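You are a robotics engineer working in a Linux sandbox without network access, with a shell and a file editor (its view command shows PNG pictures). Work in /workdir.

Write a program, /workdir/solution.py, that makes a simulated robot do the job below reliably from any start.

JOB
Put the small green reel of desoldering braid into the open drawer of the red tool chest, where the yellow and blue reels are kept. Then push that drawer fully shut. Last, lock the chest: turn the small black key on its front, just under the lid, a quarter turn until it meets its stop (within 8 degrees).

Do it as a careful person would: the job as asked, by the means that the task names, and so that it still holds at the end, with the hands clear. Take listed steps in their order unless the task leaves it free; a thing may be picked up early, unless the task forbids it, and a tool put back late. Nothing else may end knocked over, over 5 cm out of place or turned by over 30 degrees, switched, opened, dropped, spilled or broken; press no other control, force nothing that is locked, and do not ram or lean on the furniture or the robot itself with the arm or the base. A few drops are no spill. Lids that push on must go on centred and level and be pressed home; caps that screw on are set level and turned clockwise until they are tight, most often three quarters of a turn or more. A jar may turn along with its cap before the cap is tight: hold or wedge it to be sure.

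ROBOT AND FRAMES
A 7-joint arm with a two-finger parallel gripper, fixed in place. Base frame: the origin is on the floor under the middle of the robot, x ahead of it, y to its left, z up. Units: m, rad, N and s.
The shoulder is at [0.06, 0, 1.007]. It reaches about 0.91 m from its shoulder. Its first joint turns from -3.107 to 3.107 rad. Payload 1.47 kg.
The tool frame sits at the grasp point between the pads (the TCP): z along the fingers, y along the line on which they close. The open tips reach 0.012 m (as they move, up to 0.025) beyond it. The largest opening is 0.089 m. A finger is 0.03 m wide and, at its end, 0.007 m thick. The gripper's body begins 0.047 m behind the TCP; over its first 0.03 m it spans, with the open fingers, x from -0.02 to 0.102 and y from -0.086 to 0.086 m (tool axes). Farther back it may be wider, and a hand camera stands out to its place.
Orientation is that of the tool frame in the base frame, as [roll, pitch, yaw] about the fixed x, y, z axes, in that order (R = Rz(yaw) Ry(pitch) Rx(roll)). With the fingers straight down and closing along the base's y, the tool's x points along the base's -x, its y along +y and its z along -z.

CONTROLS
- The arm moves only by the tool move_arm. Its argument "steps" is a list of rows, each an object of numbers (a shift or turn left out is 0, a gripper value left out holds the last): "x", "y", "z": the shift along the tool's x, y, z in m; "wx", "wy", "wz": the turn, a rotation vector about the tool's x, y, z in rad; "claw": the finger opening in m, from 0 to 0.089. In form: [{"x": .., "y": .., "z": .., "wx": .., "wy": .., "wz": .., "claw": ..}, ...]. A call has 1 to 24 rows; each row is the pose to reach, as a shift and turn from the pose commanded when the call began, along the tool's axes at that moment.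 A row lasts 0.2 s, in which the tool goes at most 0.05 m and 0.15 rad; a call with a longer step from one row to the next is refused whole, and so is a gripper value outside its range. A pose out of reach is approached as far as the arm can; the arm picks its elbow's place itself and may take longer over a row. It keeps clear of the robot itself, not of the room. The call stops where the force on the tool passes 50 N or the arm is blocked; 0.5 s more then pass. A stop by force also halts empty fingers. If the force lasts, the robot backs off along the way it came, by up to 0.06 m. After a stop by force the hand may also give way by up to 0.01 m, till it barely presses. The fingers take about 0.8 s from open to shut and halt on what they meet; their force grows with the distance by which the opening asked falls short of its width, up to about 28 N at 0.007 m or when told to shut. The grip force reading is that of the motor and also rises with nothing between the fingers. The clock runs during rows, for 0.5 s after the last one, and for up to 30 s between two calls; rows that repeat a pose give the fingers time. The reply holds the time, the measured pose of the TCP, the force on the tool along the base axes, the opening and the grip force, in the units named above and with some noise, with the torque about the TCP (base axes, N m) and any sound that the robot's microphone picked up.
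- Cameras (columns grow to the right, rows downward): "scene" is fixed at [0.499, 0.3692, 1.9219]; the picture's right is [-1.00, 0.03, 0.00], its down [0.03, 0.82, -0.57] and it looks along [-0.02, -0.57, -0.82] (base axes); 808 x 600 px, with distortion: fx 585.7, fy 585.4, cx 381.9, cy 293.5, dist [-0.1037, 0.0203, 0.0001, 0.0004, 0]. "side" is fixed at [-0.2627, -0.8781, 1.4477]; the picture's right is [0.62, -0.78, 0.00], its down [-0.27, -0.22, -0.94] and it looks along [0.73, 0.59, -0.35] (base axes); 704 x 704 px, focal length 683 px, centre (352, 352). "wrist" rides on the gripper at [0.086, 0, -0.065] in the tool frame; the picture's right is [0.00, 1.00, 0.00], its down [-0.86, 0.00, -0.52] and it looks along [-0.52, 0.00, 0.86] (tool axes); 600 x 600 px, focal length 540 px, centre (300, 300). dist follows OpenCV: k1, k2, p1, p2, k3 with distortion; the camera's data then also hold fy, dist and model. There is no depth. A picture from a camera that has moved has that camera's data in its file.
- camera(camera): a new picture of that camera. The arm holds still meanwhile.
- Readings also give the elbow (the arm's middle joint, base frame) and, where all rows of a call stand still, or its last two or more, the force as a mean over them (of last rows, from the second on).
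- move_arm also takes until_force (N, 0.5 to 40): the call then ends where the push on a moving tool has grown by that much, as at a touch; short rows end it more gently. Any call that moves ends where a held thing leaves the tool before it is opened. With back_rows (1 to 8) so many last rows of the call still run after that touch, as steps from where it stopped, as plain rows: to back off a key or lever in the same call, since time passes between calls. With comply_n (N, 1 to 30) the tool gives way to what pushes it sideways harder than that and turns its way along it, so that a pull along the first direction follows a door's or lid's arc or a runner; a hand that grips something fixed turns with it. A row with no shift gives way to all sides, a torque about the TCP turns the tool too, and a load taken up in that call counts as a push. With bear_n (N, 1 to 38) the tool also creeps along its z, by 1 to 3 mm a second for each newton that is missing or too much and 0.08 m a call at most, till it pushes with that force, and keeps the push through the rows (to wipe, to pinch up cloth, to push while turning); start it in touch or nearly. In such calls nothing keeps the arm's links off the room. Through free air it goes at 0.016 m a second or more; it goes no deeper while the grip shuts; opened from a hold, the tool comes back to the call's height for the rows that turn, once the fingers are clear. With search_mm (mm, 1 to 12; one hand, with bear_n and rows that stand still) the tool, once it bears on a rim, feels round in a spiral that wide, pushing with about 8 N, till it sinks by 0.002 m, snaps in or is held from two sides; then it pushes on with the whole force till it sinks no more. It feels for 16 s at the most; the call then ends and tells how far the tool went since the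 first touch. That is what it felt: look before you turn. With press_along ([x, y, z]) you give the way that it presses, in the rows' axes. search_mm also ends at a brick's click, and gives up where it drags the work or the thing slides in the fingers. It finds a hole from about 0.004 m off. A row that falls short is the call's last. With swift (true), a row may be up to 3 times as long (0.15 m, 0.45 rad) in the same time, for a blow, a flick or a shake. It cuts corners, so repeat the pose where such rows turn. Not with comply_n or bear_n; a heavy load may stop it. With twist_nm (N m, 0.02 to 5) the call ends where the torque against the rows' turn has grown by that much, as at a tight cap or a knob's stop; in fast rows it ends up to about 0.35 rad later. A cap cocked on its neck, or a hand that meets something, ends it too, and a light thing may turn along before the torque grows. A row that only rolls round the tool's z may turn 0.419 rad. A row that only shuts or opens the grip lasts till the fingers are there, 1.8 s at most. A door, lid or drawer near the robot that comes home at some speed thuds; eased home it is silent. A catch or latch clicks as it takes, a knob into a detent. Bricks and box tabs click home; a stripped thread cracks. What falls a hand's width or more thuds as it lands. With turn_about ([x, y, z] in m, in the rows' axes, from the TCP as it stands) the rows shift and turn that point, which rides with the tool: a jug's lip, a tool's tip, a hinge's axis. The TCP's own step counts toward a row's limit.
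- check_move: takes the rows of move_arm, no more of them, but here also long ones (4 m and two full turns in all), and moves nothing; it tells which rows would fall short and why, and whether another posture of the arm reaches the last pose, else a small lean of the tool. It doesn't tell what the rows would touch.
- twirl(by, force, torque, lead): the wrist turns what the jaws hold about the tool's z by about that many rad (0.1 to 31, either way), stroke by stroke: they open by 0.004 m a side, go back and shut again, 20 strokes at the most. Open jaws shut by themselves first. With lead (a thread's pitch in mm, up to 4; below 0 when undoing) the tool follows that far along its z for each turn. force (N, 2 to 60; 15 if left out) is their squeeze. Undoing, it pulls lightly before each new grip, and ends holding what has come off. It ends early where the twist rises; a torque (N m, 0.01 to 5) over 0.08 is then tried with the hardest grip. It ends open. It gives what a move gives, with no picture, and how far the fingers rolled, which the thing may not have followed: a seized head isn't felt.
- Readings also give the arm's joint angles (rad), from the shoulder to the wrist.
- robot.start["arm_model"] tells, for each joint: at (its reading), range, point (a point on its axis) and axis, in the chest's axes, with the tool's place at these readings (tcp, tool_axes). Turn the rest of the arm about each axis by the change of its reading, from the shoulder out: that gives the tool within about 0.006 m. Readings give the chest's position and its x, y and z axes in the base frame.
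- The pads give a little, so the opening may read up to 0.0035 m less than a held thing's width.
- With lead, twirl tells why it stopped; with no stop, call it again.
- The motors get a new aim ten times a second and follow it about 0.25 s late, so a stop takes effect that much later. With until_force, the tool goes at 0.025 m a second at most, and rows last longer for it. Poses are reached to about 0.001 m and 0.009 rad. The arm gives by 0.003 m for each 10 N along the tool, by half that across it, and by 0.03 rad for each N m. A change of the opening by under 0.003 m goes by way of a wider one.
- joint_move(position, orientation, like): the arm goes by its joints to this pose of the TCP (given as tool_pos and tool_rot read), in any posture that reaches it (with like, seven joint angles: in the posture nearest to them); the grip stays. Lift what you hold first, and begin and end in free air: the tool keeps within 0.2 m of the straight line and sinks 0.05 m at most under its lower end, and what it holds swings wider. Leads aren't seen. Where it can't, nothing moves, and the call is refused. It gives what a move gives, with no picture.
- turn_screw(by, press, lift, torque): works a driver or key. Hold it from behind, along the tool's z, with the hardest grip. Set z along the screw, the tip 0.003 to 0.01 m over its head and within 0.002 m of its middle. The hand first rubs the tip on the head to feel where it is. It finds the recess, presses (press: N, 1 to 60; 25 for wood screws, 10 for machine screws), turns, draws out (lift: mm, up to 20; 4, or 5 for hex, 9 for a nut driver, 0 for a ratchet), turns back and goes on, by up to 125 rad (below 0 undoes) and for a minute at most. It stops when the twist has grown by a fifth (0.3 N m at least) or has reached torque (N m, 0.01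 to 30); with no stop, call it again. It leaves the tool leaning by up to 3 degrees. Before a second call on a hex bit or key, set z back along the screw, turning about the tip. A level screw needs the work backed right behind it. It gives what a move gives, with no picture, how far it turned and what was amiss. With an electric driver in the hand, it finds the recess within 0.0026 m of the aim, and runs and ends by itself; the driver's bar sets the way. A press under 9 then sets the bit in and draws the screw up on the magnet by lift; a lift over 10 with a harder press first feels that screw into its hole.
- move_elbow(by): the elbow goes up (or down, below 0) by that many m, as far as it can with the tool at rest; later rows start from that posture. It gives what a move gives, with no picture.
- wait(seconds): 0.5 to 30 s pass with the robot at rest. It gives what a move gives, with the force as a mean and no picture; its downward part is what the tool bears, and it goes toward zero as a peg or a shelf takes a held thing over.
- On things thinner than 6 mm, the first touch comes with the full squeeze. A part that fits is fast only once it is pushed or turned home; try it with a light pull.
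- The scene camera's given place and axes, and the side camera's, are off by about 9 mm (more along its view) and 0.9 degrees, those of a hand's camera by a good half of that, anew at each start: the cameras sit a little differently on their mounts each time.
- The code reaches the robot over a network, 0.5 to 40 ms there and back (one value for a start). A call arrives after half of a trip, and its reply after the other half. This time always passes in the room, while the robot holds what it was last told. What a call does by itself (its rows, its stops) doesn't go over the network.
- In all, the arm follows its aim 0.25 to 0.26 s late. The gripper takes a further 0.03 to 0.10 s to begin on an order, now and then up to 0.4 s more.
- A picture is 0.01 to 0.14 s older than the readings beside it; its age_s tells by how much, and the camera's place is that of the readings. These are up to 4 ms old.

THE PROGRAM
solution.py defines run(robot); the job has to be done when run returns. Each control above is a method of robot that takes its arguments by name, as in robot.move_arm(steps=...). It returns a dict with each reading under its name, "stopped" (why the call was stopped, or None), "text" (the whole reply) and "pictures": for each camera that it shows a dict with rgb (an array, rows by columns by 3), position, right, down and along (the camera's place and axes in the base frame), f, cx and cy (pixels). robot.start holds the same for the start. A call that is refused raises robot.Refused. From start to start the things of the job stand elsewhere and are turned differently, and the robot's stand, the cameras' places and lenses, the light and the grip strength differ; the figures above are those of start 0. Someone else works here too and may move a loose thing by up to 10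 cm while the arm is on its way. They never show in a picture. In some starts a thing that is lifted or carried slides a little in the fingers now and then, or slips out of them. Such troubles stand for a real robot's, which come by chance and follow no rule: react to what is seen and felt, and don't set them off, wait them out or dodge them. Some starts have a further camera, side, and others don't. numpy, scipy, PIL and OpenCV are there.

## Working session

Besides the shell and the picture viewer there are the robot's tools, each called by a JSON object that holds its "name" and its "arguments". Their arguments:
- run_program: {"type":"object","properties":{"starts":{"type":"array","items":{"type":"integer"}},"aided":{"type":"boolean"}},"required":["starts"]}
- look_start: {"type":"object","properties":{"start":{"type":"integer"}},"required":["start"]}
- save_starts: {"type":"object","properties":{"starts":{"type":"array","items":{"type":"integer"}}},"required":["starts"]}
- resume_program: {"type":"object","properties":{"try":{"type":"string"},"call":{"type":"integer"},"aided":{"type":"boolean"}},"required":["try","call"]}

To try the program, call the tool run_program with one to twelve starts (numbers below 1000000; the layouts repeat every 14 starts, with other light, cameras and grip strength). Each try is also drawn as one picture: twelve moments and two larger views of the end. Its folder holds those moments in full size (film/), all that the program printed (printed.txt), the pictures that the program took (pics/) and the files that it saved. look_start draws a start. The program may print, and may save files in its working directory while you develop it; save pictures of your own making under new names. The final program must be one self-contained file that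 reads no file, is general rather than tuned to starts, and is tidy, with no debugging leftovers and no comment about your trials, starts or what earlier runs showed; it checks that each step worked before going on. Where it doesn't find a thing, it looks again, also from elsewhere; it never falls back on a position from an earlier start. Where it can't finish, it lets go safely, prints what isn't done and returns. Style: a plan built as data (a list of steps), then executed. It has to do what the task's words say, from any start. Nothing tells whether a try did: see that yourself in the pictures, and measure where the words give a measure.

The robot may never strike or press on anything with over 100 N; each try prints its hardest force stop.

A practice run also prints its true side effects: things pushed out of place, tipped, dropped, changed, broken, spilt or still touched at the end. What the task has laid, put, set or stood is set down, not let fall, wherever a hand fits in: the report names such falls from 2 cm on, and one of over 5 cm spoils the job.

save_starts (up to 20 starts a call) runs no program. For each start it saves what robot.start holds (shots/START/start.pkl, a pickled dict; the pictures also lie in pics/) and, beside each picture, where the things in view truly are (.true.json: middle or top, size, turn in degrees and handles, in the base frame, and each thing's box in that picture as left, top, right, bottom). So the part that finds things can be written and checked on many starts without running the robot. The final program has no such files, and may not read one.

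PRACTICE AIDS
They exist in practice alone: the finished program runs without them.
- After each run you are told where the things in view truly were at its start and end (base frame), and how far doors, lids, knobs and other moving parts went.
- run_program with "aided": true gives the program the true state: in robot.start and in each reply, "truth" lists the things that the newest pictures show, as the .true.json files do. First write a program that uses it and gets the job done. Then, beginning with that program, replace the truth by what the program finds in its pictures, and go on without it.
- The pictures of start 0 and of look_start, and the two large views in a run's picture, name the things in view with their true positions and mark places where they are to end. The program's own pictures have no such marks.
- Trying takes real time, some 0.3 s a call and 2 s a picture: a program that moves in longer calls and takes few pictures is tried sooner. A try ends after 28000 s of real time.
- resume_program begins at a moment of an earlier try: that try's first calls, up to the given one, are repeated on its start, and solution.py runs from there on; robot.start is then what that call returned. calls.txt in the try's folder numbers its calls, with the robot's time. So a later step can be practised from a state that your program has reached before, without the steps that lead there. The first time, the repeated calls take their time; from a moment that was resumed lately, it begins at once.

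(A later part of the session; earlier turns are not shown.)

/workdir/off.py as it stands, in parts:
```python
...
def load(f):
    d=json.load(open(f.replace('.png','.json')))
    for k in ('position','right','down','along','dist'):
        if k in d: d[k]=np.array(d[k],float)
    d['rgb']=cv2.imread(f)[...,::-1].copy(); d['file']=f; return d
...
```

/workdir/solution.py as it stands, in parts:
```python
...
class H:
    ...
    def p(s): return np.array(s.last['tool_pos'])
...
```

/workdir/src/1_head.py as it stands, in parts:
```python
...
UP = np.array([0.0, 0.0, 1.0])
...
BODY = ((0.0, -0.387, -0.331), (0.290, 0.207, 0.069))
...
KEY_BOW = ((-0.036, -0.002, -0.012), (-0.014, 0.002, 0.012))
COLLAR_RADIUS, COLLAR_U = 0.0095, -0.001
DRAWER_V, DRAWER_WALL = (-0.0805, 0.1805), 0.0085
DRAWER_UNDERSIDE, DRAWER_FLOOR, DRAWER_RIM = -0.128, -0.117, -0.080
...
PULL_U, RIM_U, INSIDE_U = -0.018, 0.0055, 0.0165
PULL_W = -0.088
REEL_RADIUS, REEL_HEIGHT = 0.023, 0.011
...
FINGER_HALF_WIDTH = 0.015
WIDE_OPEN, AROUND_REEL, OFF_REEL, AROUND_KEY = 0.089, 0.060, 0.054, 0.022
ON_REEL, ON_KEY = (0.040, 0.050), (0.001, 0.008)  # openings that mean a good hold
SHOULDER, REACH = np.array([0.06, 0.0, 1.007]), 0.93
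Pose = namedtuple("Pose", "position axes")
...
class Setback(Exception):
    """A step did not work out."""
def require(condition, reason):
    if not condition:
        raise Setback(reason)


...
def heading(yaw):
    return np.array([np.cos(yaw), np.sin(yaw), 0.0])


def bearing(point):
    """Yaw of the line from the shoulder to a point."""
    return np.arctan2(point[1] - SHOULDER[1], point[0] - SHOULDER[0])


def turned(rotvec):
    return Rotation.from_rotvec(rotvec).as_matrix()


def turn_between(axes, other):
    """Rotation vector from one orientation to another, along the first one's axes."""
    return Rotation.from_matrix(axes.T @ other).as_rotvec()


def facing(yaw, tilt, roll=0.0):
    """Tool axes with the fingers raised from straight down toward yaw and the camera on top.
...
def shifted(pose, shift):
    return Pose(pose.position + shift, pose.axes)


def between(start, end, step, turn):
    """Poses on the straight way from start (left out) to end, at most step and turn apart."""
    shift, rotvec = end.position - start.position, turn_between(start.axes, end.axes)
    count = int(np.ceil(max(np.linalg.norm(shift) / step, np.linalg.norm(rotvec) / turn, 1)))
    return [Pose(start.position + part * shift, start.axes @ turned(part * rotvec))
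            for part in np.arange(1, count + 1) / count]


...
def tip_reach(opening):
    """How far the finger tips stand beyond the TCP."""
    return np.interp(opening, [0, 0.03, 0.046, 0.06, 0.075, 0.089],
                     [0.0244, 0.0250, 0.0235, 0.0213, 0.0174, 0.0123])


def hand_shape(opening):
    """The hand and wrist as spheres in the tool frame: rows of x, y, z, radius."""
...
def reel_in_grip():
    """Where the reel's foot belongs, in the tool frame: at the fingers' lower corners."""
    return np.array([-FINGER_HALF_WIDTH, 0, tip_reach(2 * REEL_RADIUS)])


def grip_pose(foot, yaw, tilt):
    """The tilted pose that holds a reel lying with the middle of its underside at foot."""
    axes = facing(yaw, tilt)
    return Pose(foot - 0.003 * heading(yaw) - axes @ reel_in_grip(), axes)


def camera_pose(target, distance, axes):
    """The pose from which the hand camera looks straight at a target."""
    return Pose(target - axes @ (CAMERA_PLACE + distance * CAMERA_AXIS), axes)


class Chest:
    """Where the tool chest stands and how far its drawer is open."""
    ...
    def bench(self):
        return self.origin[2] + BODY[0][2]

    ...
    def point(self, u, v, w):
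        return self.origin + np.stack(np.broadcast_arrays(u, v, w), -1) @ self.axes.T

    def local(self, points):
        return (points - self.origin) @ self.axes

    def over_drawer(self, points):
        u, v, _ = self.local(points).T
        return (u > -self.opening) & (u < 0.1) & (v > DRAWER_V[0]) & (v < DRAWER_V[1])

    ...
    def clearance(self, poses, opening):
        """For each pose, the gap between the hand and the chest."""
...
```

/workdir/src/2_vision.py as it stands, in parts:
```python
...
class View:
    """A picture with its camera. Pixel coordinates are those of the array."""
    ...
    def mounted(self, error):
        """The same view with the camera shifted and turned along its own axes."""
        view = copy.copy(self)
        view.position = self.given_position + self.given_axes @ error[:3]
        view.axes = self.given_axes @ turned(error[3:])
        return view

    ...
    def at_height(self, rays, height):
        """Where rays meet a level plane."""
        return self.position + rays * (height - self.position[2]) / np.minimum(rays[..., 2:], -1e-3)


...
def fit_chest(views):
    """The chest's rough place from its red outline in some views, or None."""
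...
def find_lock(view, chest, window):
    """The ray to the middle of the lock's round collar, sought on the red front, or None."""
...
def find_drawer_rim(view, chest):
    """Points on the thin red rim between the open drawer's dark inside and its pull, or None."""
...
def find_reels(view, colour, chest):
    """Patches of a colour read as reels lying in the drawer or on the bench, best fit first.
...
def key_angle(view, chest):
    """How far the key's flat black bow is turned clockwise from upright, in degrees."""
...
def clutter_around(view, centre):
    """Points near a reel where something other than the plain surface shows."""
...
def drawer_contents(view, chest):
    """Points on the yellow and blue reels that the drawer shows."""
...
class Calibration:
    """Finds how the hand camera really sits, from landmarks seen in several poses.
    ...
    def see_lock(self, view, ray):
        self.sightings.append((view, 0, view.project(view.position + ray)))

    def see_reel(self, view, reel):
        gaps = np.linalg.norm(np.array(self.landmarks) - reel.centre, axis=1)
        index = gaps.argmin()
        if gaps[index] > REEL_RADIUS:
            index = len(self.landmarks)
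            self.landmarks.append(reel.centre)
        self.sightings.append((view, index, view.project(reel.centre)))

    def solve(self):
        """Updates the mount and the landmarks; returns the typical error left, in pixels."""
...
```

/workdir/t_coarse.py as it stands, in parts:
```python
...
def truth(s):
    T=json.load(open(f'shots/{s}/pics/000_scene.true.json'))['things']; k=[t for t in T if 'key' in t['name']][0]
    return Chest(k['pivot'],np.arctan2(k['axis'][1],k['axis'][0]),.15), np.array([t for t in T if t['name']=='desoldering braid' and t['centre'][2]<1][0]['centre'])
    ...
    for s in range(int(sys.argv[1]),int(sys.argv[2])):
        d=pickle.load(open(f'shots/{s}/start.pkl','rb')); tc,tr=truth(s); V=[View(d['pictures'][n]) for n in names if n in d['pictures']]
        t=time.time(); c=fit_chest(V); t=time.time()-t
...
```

View /workdir/v/a.png

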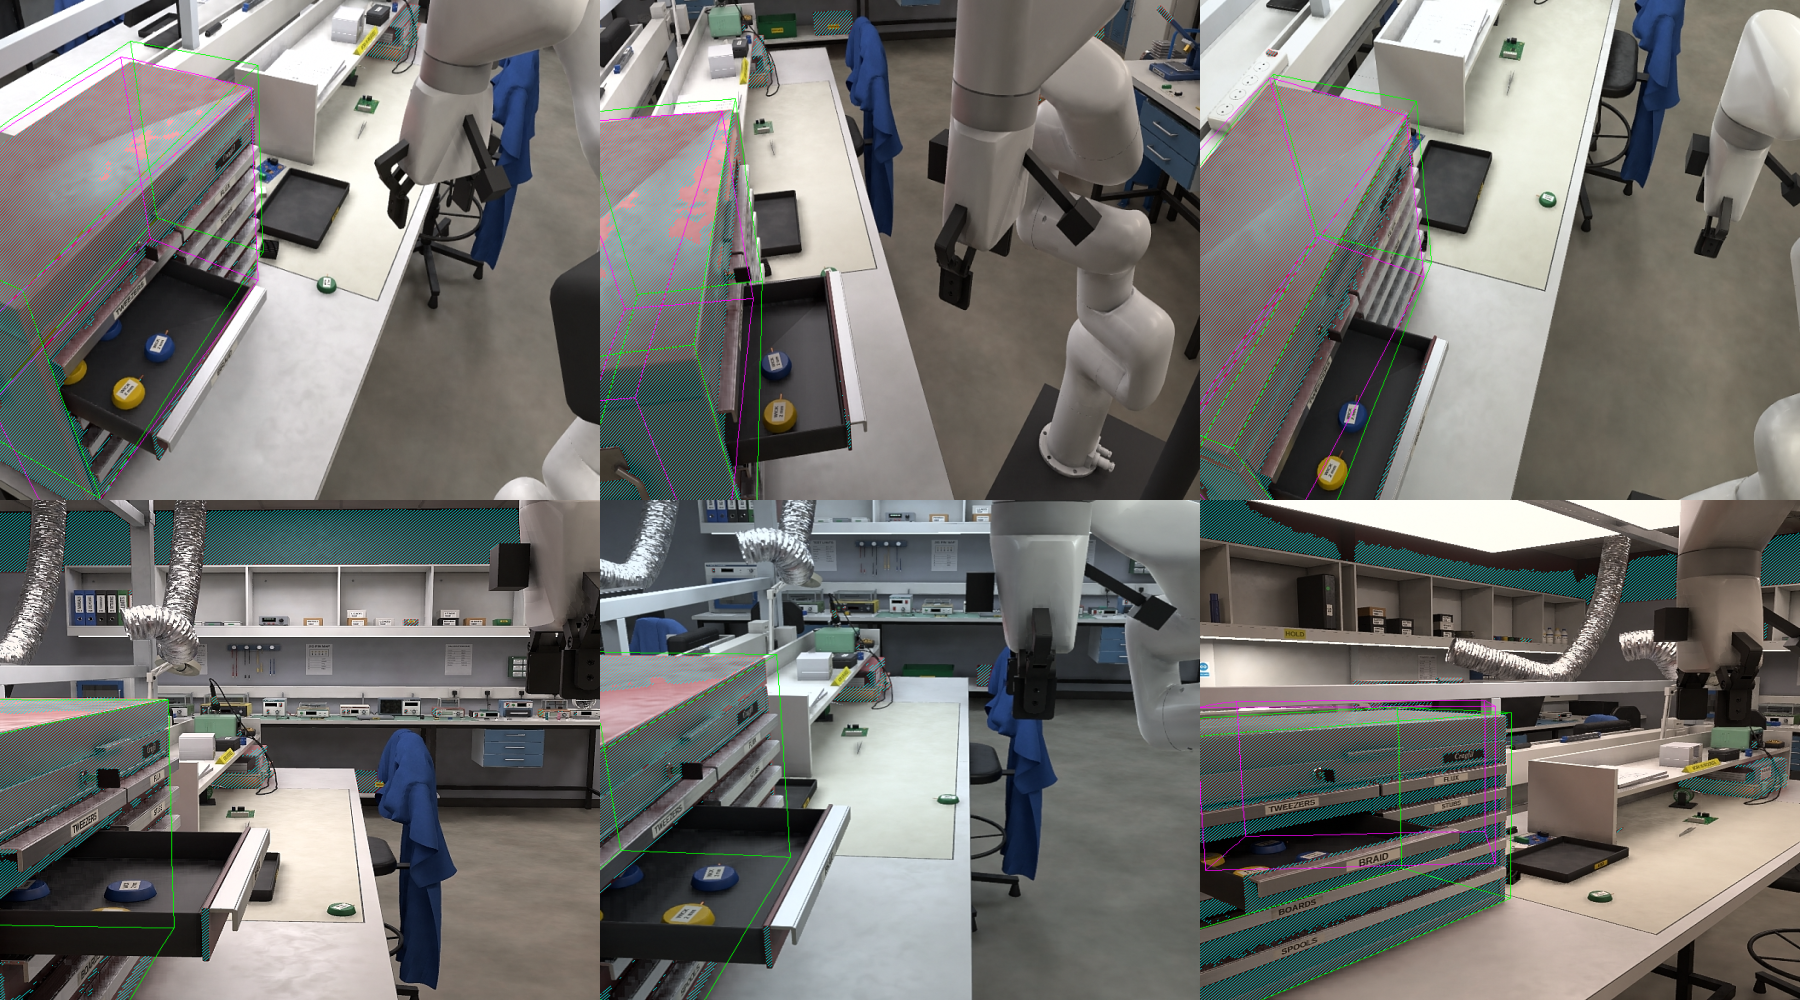

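```bash
cd /workdir; cat > src/3_hand.py <<'E'
# ---------------------------------------------------------------- the hand

class Hand:
    """The robot's controls in terms of poses in the base frame."""

    MOST_ROWS, SETTLING_ROWS = 24, 2

    def __init__(self, robot):
        self.robot, self.reading = robot, robot.start

    @property
    def pose(self):
        return Pose(np.array(self.reading["tool_pos"]),
                    Rotation.from_euler("xyz", self.reading["tool_rot"]).as_matrix())

    @property
    def opening(self):
        return self.reading["grip_width"]

    @property
    def force(self):
        return np.array(self.reading.get("mean force", self.reading["wrist_force"]))

    def holds(self, widths):
        return widths[0] < self.opening < widths[1] and self.reading["grasp_force"] > 8

    def rows(self, poses):
        position, axes = self.pose
        return [dict(zip(("x", "y", "z", "wx", "wy", "wz"), map(float, np.concatenate(
            [axes.T @ (pose.position - position), turn_between(axes, pose.axes)]))))
            for pose in poses]

    def reaches(self, route):
        return "would fall short" not in self.robot.check_move(steps=self.rows(route))

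    def is_at(self, pose, slack=0.004):
        position, axes = self.pose
        return (np.linalg.norm(pose.position - position) < slack
                and np.linalg.norm(turn_between(axes, pose.axes)) < 0.04)

    def follow(self, route, step=0.04, turn=0.13, **limits):
        """Goes through the poses of a route. Returns why it was stopped, or None."""
        poses = [pose for start, end in zip([self.pose] + route, route)
                 for pose in between(start, end, step, turn)]
        room = self.MOST_ROWS - self.SETTLING_ROWS
        for first in range(0, len(poses), room):
            part = poses[first:first + room]
            rows = self.rows(part + part[-1:] * self.SETTLING_ROWS)
            self.reading = self.robot.move_arm(steps=rows, **limits)
            if self.reading["stopped"]:
                return self.reading["stopped"]
            if not self.is_at(part[-1], slack=0.008):
                return "the arm fell short"
        return None

    def move(self, *route, **pace):
        """A move through free air."""
        stopped = self.follow(list(route), **pace)
        require(not stopped, stopped)

    def feel(self, goal, force, step):
        """A guarded move toward a goal. Tells whether it ended at a touch."""
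        stopped = self.follow([goal], step=step, until_force=force)
        require(not stopped or "force" in stopped, stopped)
        return bool(stopped)

    def grip(self, opening):
        self.reading = self.robot.move_arm(steps=[{"claw": opening}])

    def roll_to(self, axes):
        """Rolls about the fingers, the way round that suits the last joint, until x is near axes'."""
        now = self.pose
        x = now.axes.T @ axes[:, 0]
        joint = self.reading["joint angles"][-1]
        roll = (np.arctan2(x[1], x[0]) + joint + np.pi) % (2 * np.pi) - np.pi - joint
        self.move(*[Pose(now.position, now.axes @ turned([0, 0, roll * part]))
                    for part in (1 / 3, 2 / 3, 1)])

    def picture(self, camera):
        return View(self.robot.camera(camera=camera)["pictures"][camera])


E
cat > src/4_job.py <<'E'
# ---------------------------------------------------------------- the job

class Job:
    """The steps of the job and what they have learnt. A step that fails raises Setback."""

    def __init__(self, robot):
        self.hand = Hand(robot)
        self.fixed_views = {name: View(picture) for name, picture in robot.start["pictures"].items()
                            if name != "wrist"}
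        self.calibration = self.chest = None
        self.contents = np.zeros((0, 3))  # points on the drawer's other reels
        self.reel = None                  # where the green reel was last known to be
        self.clutter = None               # points of what lies around it
        self.grasp = self.tilt = None     # the pose and tilt at which it was picked up
        self.spot = None                  # the pose that sets it down in the drawer

    # -- getting about

    def look(self):
        view = self.hand.picture("wrist")
        return view.mounted(self.calibration.mount) if self.calibration else view

    def route_to(self, goal, margin=0.015):
        """The shortest of a few routes that keeps the hand off the chest and is in reach."""
        chest, start = self.chest, self.hand.pose

        def detours(pose):
            u, _, w = chest.local(pose.position)
            raised = shifted(pose, max(0.0, -w) * UP)
            back = min(0.0, -chest.opening - 0.07 - u) * heading(chest.yaw)
            return [[], [raised], [shifted(pose, back)], [shifted(raised, back)]]

        def length(route):
            positions = [pose.position for pose in [start] + route]
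            return np.linalg.norm(np.diff(positions, axis=0), axis=1).sum() + 0.001 * len(route)

        def is_clear(route):
            poses = [pose for a, b in zip([start] + route, route) for pose in between(a, b, 0.01, 0.1)]
            return chest.clearance(poses, self.hand.opening).min() >= least

        now, then = chest.clearance([start, goal], self.hand.opening)
        if then < 0.004:
            return None
        least = min(margin, now - 0.001, then - 0.001)
        routes = sorted((leave + arrive + [goal] for leave in detours(start)
                         for arrive in detours(goal)), key=length)
        clear = itertools.islice(filter(is_clear, routes), 3)
        return next(filter(self.hand.reaches, clear), None)

    def travel(self, *goals):
        """Goes to the first of the goals that has a route. Tells whether one had."""
        route = next(filter(None, map(self.route_to, goals)), None)
        if route:
            self.hand.move(*route)
        return bool(route)

    def chest_pose(self, u, v, w, tilt, roll=0.0):
        return Pose(self.chest.point(u, v, w), facing(self.chest.yaw, tilt, roll))

    def back_off(self):
        """Opens the fingers a little and draws them back the way they point."""
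        hand = self.hand
        if hand.opening < OFF_REEL - 0.002:
            hand.grip(OFF_REEL if hand.opening > AROUND_KEY + 0.002 else AROUND_KEY)
        hand.follow([shifted(hand.pose, -0.05 * hand.pose.axes[:, 2])], step=0.02)

    # -- the chest

    def find_chest(self):
        """Places the chest roughly, by the scene camera or else by looking around."""
        hand = self.hand
        if self.chest is None:
            self.chest = fit_chest([self.fixed_views["scene"]])
            if self.chest:
                hand.roll_to(facing(self.chest.yaw, 0))
                return
        self.chest = self.calibration = None
        views = []
        for yaw in (0.0, -0.8, 0.8):
            lookout = Pose(SHOULDER + 0.33 * heading(yaw) + 0.46 * UP, facing(yaw, 55))
            if not views:
                hand.move(shifted(hand.pose, (lookout.position[2] - hand.pose.position[2]) * UP))
                hand.roll_to(lookout.axes)
            if not hand.follow([lookout]):
                views.append(self.look())
        self.chest = fit_chest(views)
        require(self.chest, "no red chest in sight")

    def read_chest(self, view, window):
        """Adds a view's landmarks to the calibration and moves the chest to suit."""
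        chest, calibration = self.chest, self.calibration
        view = view.mounted(calibration.mount)
        ray = find_lock(view, chest, window)
        if ray is None:
            return False
        calibration.see_lock(view, ray)
        for colour in ("yellow", "blue") if chest.opening else ():
            for reel in find_reels(view, colour, chest):
                if reel.misfit < 0.2 and chest.over_drawer(reel.centre):
                    calibration.see_reel(view, reel)
        error = calibration.solve()
        require(error < 1.5, "the views of the chest do not agree")
        chest.origin = calibration.landmarks[0] - COLLAR_U * heading(chest.yaw)
        return True

    def read_drawer(self, views):
        """Takes the chest's yaw and the drawer's opening from the drawer's rim."""
        chest = self.chest
        rims = [find_drawer_rim(view.mounted(self.calibration.mount), chest) for view in views]
        rims = [chest.local(rim) for rim in rims if rim is not None]
        require(rims, "no open drawer in sight")
        slope, at_lock = np.median([np.polyfit(rim[:, 1], rim[:, 0], 1) for rim in rims], axis=0)
        chest.yaw -= np.arctan(slope)
        chest.opening = RIM_U - at_lock / np.hypot(1, slope)

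    def measure_chest(self):
        """Measures the lock and the drawer from several poses, which calibrates the camera."""
        chest = self.chest
        chest.opening = 0.2  # until it is measured, keep clear of a drawer that is far out
        for v in (0.03, -0.07, 0.13):
            if self.travel(self.chest_pose(-0.2, v, 0.16, 45), self.chest_pose(-0.16, v, 0.18, 35)):
                views = [self.look()]
                ray = find_lock(views[0], chest, 0.11)
                if ray is not None:
                    break
        else:
            raise Setback("the lock is not in sight")
        chest.origin = views[0].at_height(ray, chest.origin[2])
        self.calibration = Calibration(chest.origin)
        self.read_drawer(views)
        sighted = self.read_chest(views[0], 0.02)
        for stand in ((-0.15, 0.02, 0.06, 60, 0), (-0.15, 0.06, 0.10, 45, -55),
                      (-0.15, -0.02, 0.10, 45, 55), (-0.13, 0.02, 0.11, 35, 0)):
            if self.travel(self.chest_pose(*stand)):
                views.append(self.look())
                sighted += self.read_chest(views[-1], 0.02)
        require(sighted >= 3, "the lock was seen too seldom")
        self.read_drawer(views)
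        self.contents = drawer_contents(views[-1].mounted(self.calibration.mount), chest)
        print(f"lock at {chest.origin.round(4)}, chest turned {np.degrees(chest.yaw):.1f} degrees, "
              f"drawer open {chest.opening:.4f} m")

    # -- the reel

    def green_reels(self, view, misfit):
        return [reel for reel in find_reels(view, "green", self.chest)
                if reel.misfit < misfit and np.linalg.norm(reel.centre - SHOULDER) < REACH
                and reel.distance < 4 * np.linalg.norm(reel.centre - view.position)]

    def look_down_at(self, point):
        """A picture from well above a point, or None where the hand cannot get one."""
        chest = self.chest
        if chest.over_drawer(point) and point[2] > chest.floor:
            stands = [self.chest_pose(-0.13, 0.02, 0.06, 35)]
        else:
            stands = [camera_pose(point, distance, facing(bearing(point), tilt))
                      for distance, tilt in ((0.3, 30), (0.3, 45), (0.24, 45), (0.3, 60), (0.3, 80))]
        return self.look() if self.travel(*stands) else None

    def places_to_search(self):
        """Where the reel was last, then what the fixed cameras suggest, then the whole bench."""
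        chest, first_time = self.chest, self.reel is None
        if not first_time:
            yield self.reel
        for name, view in self.fixed_views.items():
            view = view if first_time else self.hand.picture(name)
            yield from (reel.centre for reel in self.green_reels(view, 0.6)[:2])
        yield chest.point(-chest.opening / 2, 0.05, DRAWER_FLOOR + REEL_HEIGHT)
        for u, v in ((-0.17, -0.25), (-0.17, -0.45), (-0.17, -0.65), (0.0, -0.55), (-0.17, -0.8),
                     (-0.15, -0.05), (-0.15, 0.15), (-0.15, 0.4)):
            yield chest.point(u, v, BODY[0][2])

    def find_reel(self):
        self.hand.grip(WIDE_OPEN)
        for place in self.places_to_search():
            for _ in range(3):
                view = self.look_down_at(place)
                reels = self.green_reels(view, 1.5) if view else []
                if not reels:
                    break
                settled = np.linalg.norm((reels[0].centre - place)[:2]) < 0.06
                place = reels[0].centre
                if settled and reels[0].misfit < 0.3:
                    self.reel, self.clutter = place, clutter_around(view, place)
                    print(f"green reel at {place.round(4)}")
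                    return
                if settled:
                    break
        raise Setback("the green reel is nowhere in sight")

    def choose_grasp(self):
        """Yaw and tilt of the grasp that is in reach and leaves the fingers most room."""
        chest, foot = self.chest, self.reel - REEL_HEIGHT / 2 * UP
        options = []
        for tilt, swing in itertools.product((30, 38, 46), np.arange(-75, 76, 15)):
            yaw = bearing(foot) + np.radians(swing)
            pose = grip_pose(foot, yaw, tilt)
            gap = chest.clearance([shifted(pose, h * UP) for h in (0, 0.02, 0.045)], AROUND_REEL).min()
            ahead, aside, _ = ((self.clutter - foot) @ turned([0, 0, yaw])).T
            in_the_way = (np.abs(ahead - 0.005) < 0.02) & (np.abs(aside) < AROUND_REEL / 2 + 0.015)
            cost = abs(swing) + 3 * (tilt - 30) + in_the_way.sum() + 10000 * max(0, 0.015 - gap)
            if gap > 0.002:
                options.append((cost, yaw, tilt, pose))
        for _, yaw, tilt, pose in sorted(options, key=lambda option: option[0])[:12]:
            if self.hand.reaches([shifted(pose, 0.045 * UP), pose]):
                return yaw, tilt
        raise Setback("the reel lies where the hand cannot grasp it")

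    def sight_reel_again(self, slack):
        """Measures the reel from close by; it must still lie where it was."""
        view = self.look()
        reels = self.green_reels(view, 0.4)
        require(reels, "the reel has gone from under the hand")
        reel, before = reels[0], self.reel
        by_size = view.position + reel.distance * reel.direction
        self.reel = by_size if by_size[2] > reel.centre[2] + 0.007 else reel.centre
        require(np.linalg.norm((self.reel - before)[:2]) < slack, "the reel has moved")

    def pick_reel(self):
        hand = self.hand
        yaw, self.tilt = self.choose_grasp()

        def above_reel(height):
            return grip_pose(self.reel + (height - REEL_HEIGHT / 2) * UP, yaw, self.tilt)

        hand.grip(AROUND_REEL)
        require(self.travel(above_reel(0.045)), "there is no way to the reel")
        self.sight_reel_again(0.012)
        hand.move(above_reel(0.016), step=0.015)
        self.sight_reel_again(0.003)

        # The tips come forward as they shut, so they touch down first and then rise by as much.
        closing_drop = (reel_in_grip()[2] - tip_reach(AROUND_REEL)) * np.cos(np.radians(self.tilt))
        touched = hand.feel(above_reel(-closing_drop - 0.005), force=2.5, step=0.0012)
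        height = hand.pose.position[2] + closing_drop - above_reel(0).position[2] if touched else 0
        if height > 0.006:
            hand.move(above_reel(0.045))
            raise Setback("a finger came down on something")
        self.grasp = above_reel(height + 0.0006)
        hand.move(self.grasp)
        hand.grip(0.0)
        if not hand.holds(ON_REEL):
            hand.grip(AROUND_REEL)
            hand.move(above_reel(0.045))
            raise Setback("the fingers missed the reel")
        self.carry(shifted(self.grasp, 0.045 * UP))

    def carry(self, *route):
        """Moves with the reel in hand. If it slips out, notes where it will have landed."""
        hand, chest = self.hand, self.chest
        stopped = hand.follow(list(route))
        if not hand.holds(ON_REEL):
            position = hand.pose.position
            inside = chest.over_drawer(position) and position[2] > chest.floor
            self.reel = np.append(position[:2], (chest.floor if inside else chest.bench) + 0.005)
            raise Setback("the reel slipped out of the fingers")
        require(not stopped, stopped)

    def choose_spot(self):
        """The pose that sets the reel on the drawer's floor with most room all round."""
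        chest = self.chest
        front = INSIDE_U - chest.opening
        places = np.mgrid[front + 0.03:-0.03:0.005,
                          DRAWER_V[0] + 0.04:DRAWER_V[1] - 0.04:0.005].reshape(2, -1).T
        require(len(places), "the drawer is not open far enough")
        feet = chest.point(*places.T, DRAWER_FLOOR)
        others = cKDTree(np.vstack([self.contents, chest.point(9, 9, 0)])[:, :2])
        beside_reel = np.minimum(others.query(feet[:, :2])[0], places[:, 0] - front) - REEL_RADIUS
        fingers = hand_shape(OFF_REEL)
        fingers = fingers[fingers[:, 2] > 0, :3]
        best = (0.003, None)
        for swing in (0, -15, 15, -30, 30):
            poses = [grip_pose(foot, chest.yaw + np.radians(swing), self.tilt) for foot in feet]
            tips = np.array([pose.position + fingers @ pose.axes.T for pose in poses])
            gaps = [chest.clearance([shifted(pose, height * UP) for pose in poses], OFF_REEL)
                    for height in (0, 0.025, 0.05)]
            room = np.min(gaps + [beside_reel, others.query(tips[..., :2])[0].min(1)], axis=0)
            best = max(best, (room.max() - abs(swing) * 1e-4, poses[room.argmax()]),
                       key=lambda scored: scored[0])
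        require(best[1], "the drawer has no room for the reel")
        return best[1]

    def carry_reel(self):
        """Carries the reel low over the bench, then up beside the drawer and over its wall."""
        chest, start = self.chest, self.hand.pose
        self.spot = self.choose_spot()
        over_spot = shifted(self.spot, (DRAWER_RIM - DRAWER_FLOOR + 0.012) * UP)
        route = [over_spot]
        if start.position[2] < chest.floor:
            u, v, w = chest.local(start.position)
            side = DRAWER_V[0] - 0.125 if v < 0.05 else DRAWER_V[1] + 0.125
            low = Pose(chest.point(-0.14, side, w), over_spot.axes)
            high = Pose(np.append(low.position[:2], over_spot.position[2]), over_spot.axes)
            route = self.route_to(low)
            require(route, "there is no way to the drawer")
            route += [high, over_spot]
        self.carry(*route)

    def set_reel_down(self):
        hand = self.hand
        view = self.look()
        touched = (hand.feel(shifted(self.spot, 0.016 * UP), force=2.5, step=0.003)
                   or hand.feel(shifted(self.spot, -0.006 * UP), force=2.5, step=0.0012))
        height = hand.pose.position[2] - self.spot.position[2]
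        self.reel = self.spot.position + self.spot.axes @ reel_in_grip() + REEL_HEIGHT / 2 * UP
        require(touched and height < 0.016, "the reel did not come down on the drawer's floor")
        hand.grip(OFF_REEL)
        hand.move(shifted(self.spot, 0.05 * UP), step=0.02)

    def check_reel_stowed(self):
        self.hand.grip(AROUND_REEL)
        view = self.look_down_at(self.reel)
        reels = self.green_reels(view, 0.25) if view else []
        require(reels and self.chest.over_drawer(reels[0].centre),
                "the reel is not lying flat in the drawer")
        print(f"reel lies at {reels[0].centre.round(4)}")

    # -- the drawer

    def shut_drawer(self):
        """Pushes on the drawer's pull with the shut finger tips and eases it home."""
        hand, chest = self.hand, self.chest
        corner = np.array([FINGER_HALF_WIDTH, 0, tip_reach(0)])

        def pushing(opening, rise=0.0):
            # The hand rises as it nears the chest, so that the camera stays behind the tips.
            axes = facing(chest.yaw, np.interp(opening, [0.04, 0.15], [55, 38]))
            tip = chest.point(PULL_U - opening, np.mean(DRAWER_V), PULL_W + rise)
            return Pose(tip - axes @ corner, axes)

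        def opening_felt():
            return PULL_U - chest.local(hand.pose.position + hand.pose.axes @ corner)[0]

        hand.grip(0.0)
        ready = chest.opening + 0.015
        require(self.travel(pushing(ready, rise=0.05)), "there is no way to the drawer's front")
        hand.move(pushing(ready), step=0.02)
        for opening in (0.04, 0.008):
            if opening < ready and hand.feel(pushing(opening), force=8, step=0.005):
                break
        home = hand.feel(pushing(-0.006), force=6, step=0.0006)
        chest.opening = max(opening_felt(), 0.0)
        print(f"drawer stops {opening_felt():.4f} m from shut")
        hand.move(pushing(chest.opening + 0.03))
        require(home and chest.opening < 0.003, "the drawer does not go fully home")
        chest.opening = 0.0

    # -- the key

    def face_key(self, u, roll):
        return self.chest_pose(u, 0, 0, 90, roll)

    def take_key(self):
        """Sights the lock at both ends of the turn, which centres the roll on it, and grips."""
        hand, chest = self.hand, self.chest
        hand.grip(AROUND_KEY)
        for roll in (90, 45, 0):
            require(self.travel(self.face_key(-0.085, roll)), "there is no way to the key")
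            view = self.look()
            require(self.read_chest(view, 0.012), "the lock is not in sight")
        angle = key_angle(view.mounted(self.calibration.mount), chest)
        angle = 0 if abs(angle) < 8 else angle
        print(f"lock at {chest.origin.round(4)}, key at {angle} degrees")
        hand.move(self.face_key(-0.07, angle))
        on_key = self.face_key(KEY_BOW[1][0] + 0.001 - tip_reach(0), angle)
        require(not hand.feel(on_key, force=3, step=0.003), "a finger met the key end on")
        hand.move(on_key)
        hand.grip(0.0)
        require(hand.holds(ON_KEY), "the fingers missed the key")

    def key_roll(self):
        return np.degrees(turn_between(self.face_key(0, 0).axes, self.hand.pose.axes)[2])

    def turn_key(self):
        """Turns clockwise, slowly at the end, until the key's stop twists back."""
        hand = self.hand
        u = self.chest.local(hand.pose.position)[0]
        if self.key_roll() < 80:
            hand.follow([self.face_key(u, 82)], turn=0.06, twist_nm=0.3)
        stopped = hand.follow([self.face_key(u, 100)], turn=0.015, twist_nm=0.2)
        roll = self.key_roll()
        print(f"key turned to {roll:.1f} degrees", stopped, hand.reading["wrist_force"], hand.reading["wrist_torque"])
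        require(hand.holds(ON_KEY), "the key slipped out of the fingers")
        require(stopped and "torque" in stopped, "the key met no stop")
        require(roll > 84, "the key sticks before its quarter turn")

    def release_key(self):
        self.hand.grip(AROUND_KEY)
        self.hand.move(self.face_key(-0.085, self.key_roll()), step=0.02)
        angle = key_angle(self.look(), self.chest)
        print(f"key seen at {angle} degrees")
        require(abs(angle - 90) <= 8, "the key did not stay at its stop")

    def stand_clear(self):
        require(self.travel(self.chest_pose(-0.13, 0, 0.05, 70, 45),
                            self.chest_pose(-0.11, 0, 0, 90, 90)), "there is no way back")

    # -- after a setback

    def let_go(self):
        """Leaves the hand empty and clear; a reel still held is set down where it lay."""
        hand = self.hand
        try:
            if hand.holds(ON_REEL):
                hand.move(shifted(hand.pose, 0.02 * UP))
                require(self.travel(shifted(self.grasp, 0.045 * UP)), "there is no way back")
                hand.feel(shifted(self.grasp, -0.005 * UP), force=2.5, step=0.002)
                self.reel = self.grasp.position + self.grasp.axes @ reel_in_grip() + 0.005 * UP
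        except Setback as setback:
            print(f"the reel could not be put back: {setback}")
            if hand.holds(ON_REEL):
                hand.feel(shifted(hand.pose, -0.35 * UP), force=2.5, step=0.003)
        if self.chest and (hand.holds(ON_REEL) or hand.holds(ON_KEY)
                           or self.chest.clearance([hand.pose], hand.opening)[0] < 0.01
                           or hand.pose.position[2] < self.chest.bench + 0.05):
            self.back_off()


# ---------------------------------------------------------------- the plan

# After a setback the plan goes on from the step's again_from, until the step has had its tries.
Step = namedtuple("Step", "name action again_from tries")

PLAN = [
    Step("find the tool chest", Job.find_chest, Job.find_chest, 2),
    Step("measure the chest", Job.measure_chest, Job.find_chest, 3),
    Step("find the green reel", Job.find_reel, Job.find_reel, 3),
    Step("pick up the reel", Job.pick_reel, Job.find_reel, 10),
    Step("carry the reel to the drawer", Job.carry_reel, Job.find_reel, 8),
    Step("set the reel down in the drawer", Job.set_reel_down, Job.find_reel, 5),
    Step("see that the reel lies in the drawer", Job.check_reel_stowed, Job.find_reel, 4),
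    Step("push the drawer shut", Job.shut_drawer, Job.shut_drawer, 3),
    Step("take hold of the key", Job.take_key, Job.take_key, 3),
    Step("turn the key to its stop", Job.turn_key, Job.shut_drawer, 3),
    Step("let go of the key", Job.release_key, Job.take_key, 3),
    Step("stand clear", Job.stand_clear, Job.stand_clear, 2),
]


def run(robot):
    job, setbacks, index = Job(robot), Counter(), 0
    while index < len(PLAN):
        step = PLAN[index]
        try:
            step.action(job)
            index += 1
        except (Setback, robot.Refused) as setback:
            print(f"{step.name}: {setback}")
            job.let_go()
            setbacks[step] += 1
            if setbacks[step] == step.tries:
                print("Not done:", "; ".join(left.name for left in PLAN[index:]))
                return
            index = [earlier.action for earlier in PLAN].index(step.again_from)
    print("Done: the reel is in the drawer, the drawer is shut and the chest is locked.")
E
cat > build.sh <<'E'
#!/bin/bash
cd /workdir; cat src/1_head.py src/2_vision.py src/3_hand.py src/4_job.py > solution.py; cp solution.py lib.py; python3 -c "import lib"
E
chmod +x build.sh; ./build.sh
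cat > t_fine.py <<'E'
from t_coarse import *
from off import load
import glob
tc,tr=truth(12); V=[View(load(f)) for f in sorted(glob.glob('runs/003_start12/pics/*wrist.png'))[1:]]
class R: start={'pictures':{}}
j=Job(R); j.chest=c=Chest(tc.point(.04,.07,0),tc.yaw+.08,.2)
ray=find_lock(V[0],c,.11); c.origin=V[0].at_height(ray,c.origin[2]); print(tc.local(c.origin)); j.calibration=Calibration(c.origin); j.read_drawer(V[:1]); print(np.degrees(c.yaw),c.opening)
for v in V[:5]:
    t=time.time(); print(j.read_chest(v,.02),tc.local(c.origin)*1000,j.calibration.mount*1000,len(j.calibration.sightings),j.calibration.solve(),time.time()-t)
    print('   ',[(round(r.misfit,2),tc.local(r.centre)) for col in('yellow','blue') for r in find_reels(v.mounted(j.calibration.mount),col,c)])
j.read_drawer(V[:5]); print(np.degrees(c.yaw),c.opening)
for v in V[5:10]: print([(r.centre*1000,round(r.misfit,3),r.distance,np.linalg.norm(r.centre-v.position)) for r in find_reels(v.mounted(j.calibration.mount),'green',c)])
j.contents=drawer_contents(V[4].mounted(j.calibration.mount),c)
for j.tilt in (30,38,46):
    t=time.time(); p=j.choose_spot(); print(c.local(p.position+p.axes@reel_in_grip()),c.axes.T@p.axes[:,1],c.clearance([p],OFF_REEL),time.time()-t)
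c.opening=0
for v in V[-7:]: print(j.read_chest(v,.012),tc.local(c.origin)*1000,j.calibration.mount*1000,j.calibration.solve(),key_angle(v.mounted(j.calibration.mount),c))
E
python3 t_fine.py
```

```text
[-0.0023  0.0027  0.    ]
45.00863204759594 0.14493497828875662
True [-1.7274  2.1256  0.    ] [-0. -0. -0.  0.  0. -0.] 3 4.263256414560601e-14 0.07344841957092285
    [(np.float64(0.07), array([-0.0587,  0.1315, -0.1115])), (np.float64(0.07), array([-0.0554,  0.0508, -0.1115]))]
True [ 0.5345  2.1701 -0.9803] [ 0.0049 -0.8193 -0.7727  0.8484 -0.5199  0.6412] 6 0.07176025017099619 0.0835428237915039
    [(np.float64(0.07), array([-0.0568,  0.1323, -0.1125])), (np.float64(1.11), array([ 0.0235,  0.1369, -0.1125])), (np.float64(0.07), array([-0.0538,  0.0515, -0.1125])), (np.float64(1.13), array([ 0.0232,  0.0548, -0.1125]))]
True [-0.0741 -0.7872 -1.4734] [ 2.3159 -0.1154 -1.2837 -0.2537  1.9492  0.4665] 9 0.05437934449543036 0.10416817665100098
    [(np.float64(0.04), array([-0.0578,  0.1293, -0.113 ])), (np.float64(0.59), array([ 0.0283,  0.1328, -0.113 ])), (np.float64(0.05), array([-0.0548,  0.0482, -0.113 ])), (np.float64(0.62), array([ 0.0279,  0.0504, -0.113 ]))]
True [-1.4442 -0.2514 -0.3455] [ 1.7419  0.9857 -1.6952  0.9081  2.5746 -0.4156] 11 0.1813049614110156 0.09985518455505371
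    [(np.float64(0.47), array([-0.0539,  0.1256, -0.1118])), (np.float64(0.81), array([ 0.0264,  0.1284, -0.1118])), (np.float64(0.06), array([-0.0555,  0.0494, -0.1118])), (np.float64(0.47), array([ 0.1239, -0.7493, -0.3258])), (np.float64(0.64), array([ 0.0272,  0.053 , -0.1118]))]
True [-3.7022 -0.0105  1.1946] [ 1.7505  1.085  -3.0448 -3.0859  3.1385 -3.1286] 14 0.2708783627763012 0.10718584060668945
    [(np.float64(0.08), array([-0.0611,  0.1289, -0.1103])), (np.float64(0.06), array([-0.0576,  0.0485, -0.1103]))]
45.18465455097741 0.14584889858342068
[(array([ 734.0887, -244.6166,  906.6946]), np.float64(0.062), np.float64(0.2823607723939905), np.float64(0.2651072008898087))]
[(array([ 741.2011, -225.6921,  906.6946]), np.float64(0.091), np.float64(0.18119464134257435), np.float64(0.1656922855092618))]
[(array([ 765.9448, -155.9454,  906.6946]), np.float64(1.04), np.float64(0.20580939572045515), np.float64(0.1514057796537124)), (array([ 749.902 , -179.7828,  906.6946]), np.float64(1.234), np.float64(0.21498850456607335), np.float64(0.14437774386161745))]
[(array([ 755.1175, -165.07  ,  906.6946]), np.float64(0.097), np.float64(0.16394234293806742), np.float64(0.14736534369531637))]
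[(array([ 754.7416, -164.3937,  906.6946]), np.float64(0.096), np.float64(0.20339025325078483), np.float64(0.18523479170519758))]
[-0.0872 -0.0247 -0.117 ] [-0.2588 -0.9659  0.    ] [0.008] 0.31302738189697266
[-0.0722 -0.0247 -0.117 ] [-0.2588 -0.9659  0.    ] [0.0083] 0.30935049057006836
[-0.0622 -0.0247 -0.117 ] [-0.2588 -0.9659  0.    ] [0.0084] 0.31180787086486816
False [-3.7022 -0.0105  1.1946] [ 1.7505  1.085  -3.0448 -3.0859  3.1385 -3.1286] 0.2708783627763012 -44
True [-2.4468 -0.316   0.6185] [ 0.5217  0.4239 -4.7387 -5.0928  6.6808 -0.3337] 0.3120535243438809 0
True [-1.8668 -0.7376  0.3165] [ 1.4398  0.3389 -5.9396 -5.853   3.6665  0.5243] 0.3379356931271502 -8
True [-2.1114 -0.6732  0.1862] [ 1.8768  0.7073 -4.8904 -4.1431  2.1768  0.3936] 0.31851898157131586 0
False [-2.1114 -0.6732  0.1862] [ 1.8768  0.7073 -4.8904 -4.1431  2.1768  0.3936] 0.31851898157131586 82
True [-2.1345 -0.6632  0.2086] [ 1.857   0.6981 -4.8797 -4.1809  2.2461  0.3625] 0.29027661452109044 90
True [-2.1908 -0.572   0.2506] [ 1.5598  0.6799 -4.9702 -4.6696  3.8168 -1.2479] 0.27422385268585003 110/workdir/lib.py:424: RuntimeWarning: Mean of empty slice.
  return blackness[bow > 0].mean() - blackness[around].mean()
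numpy/_core/_methods.py:144: RuntimeWarning: invalid value encountered in scalar divide
  ret = ret.dtype.type(ret / rcount)
```

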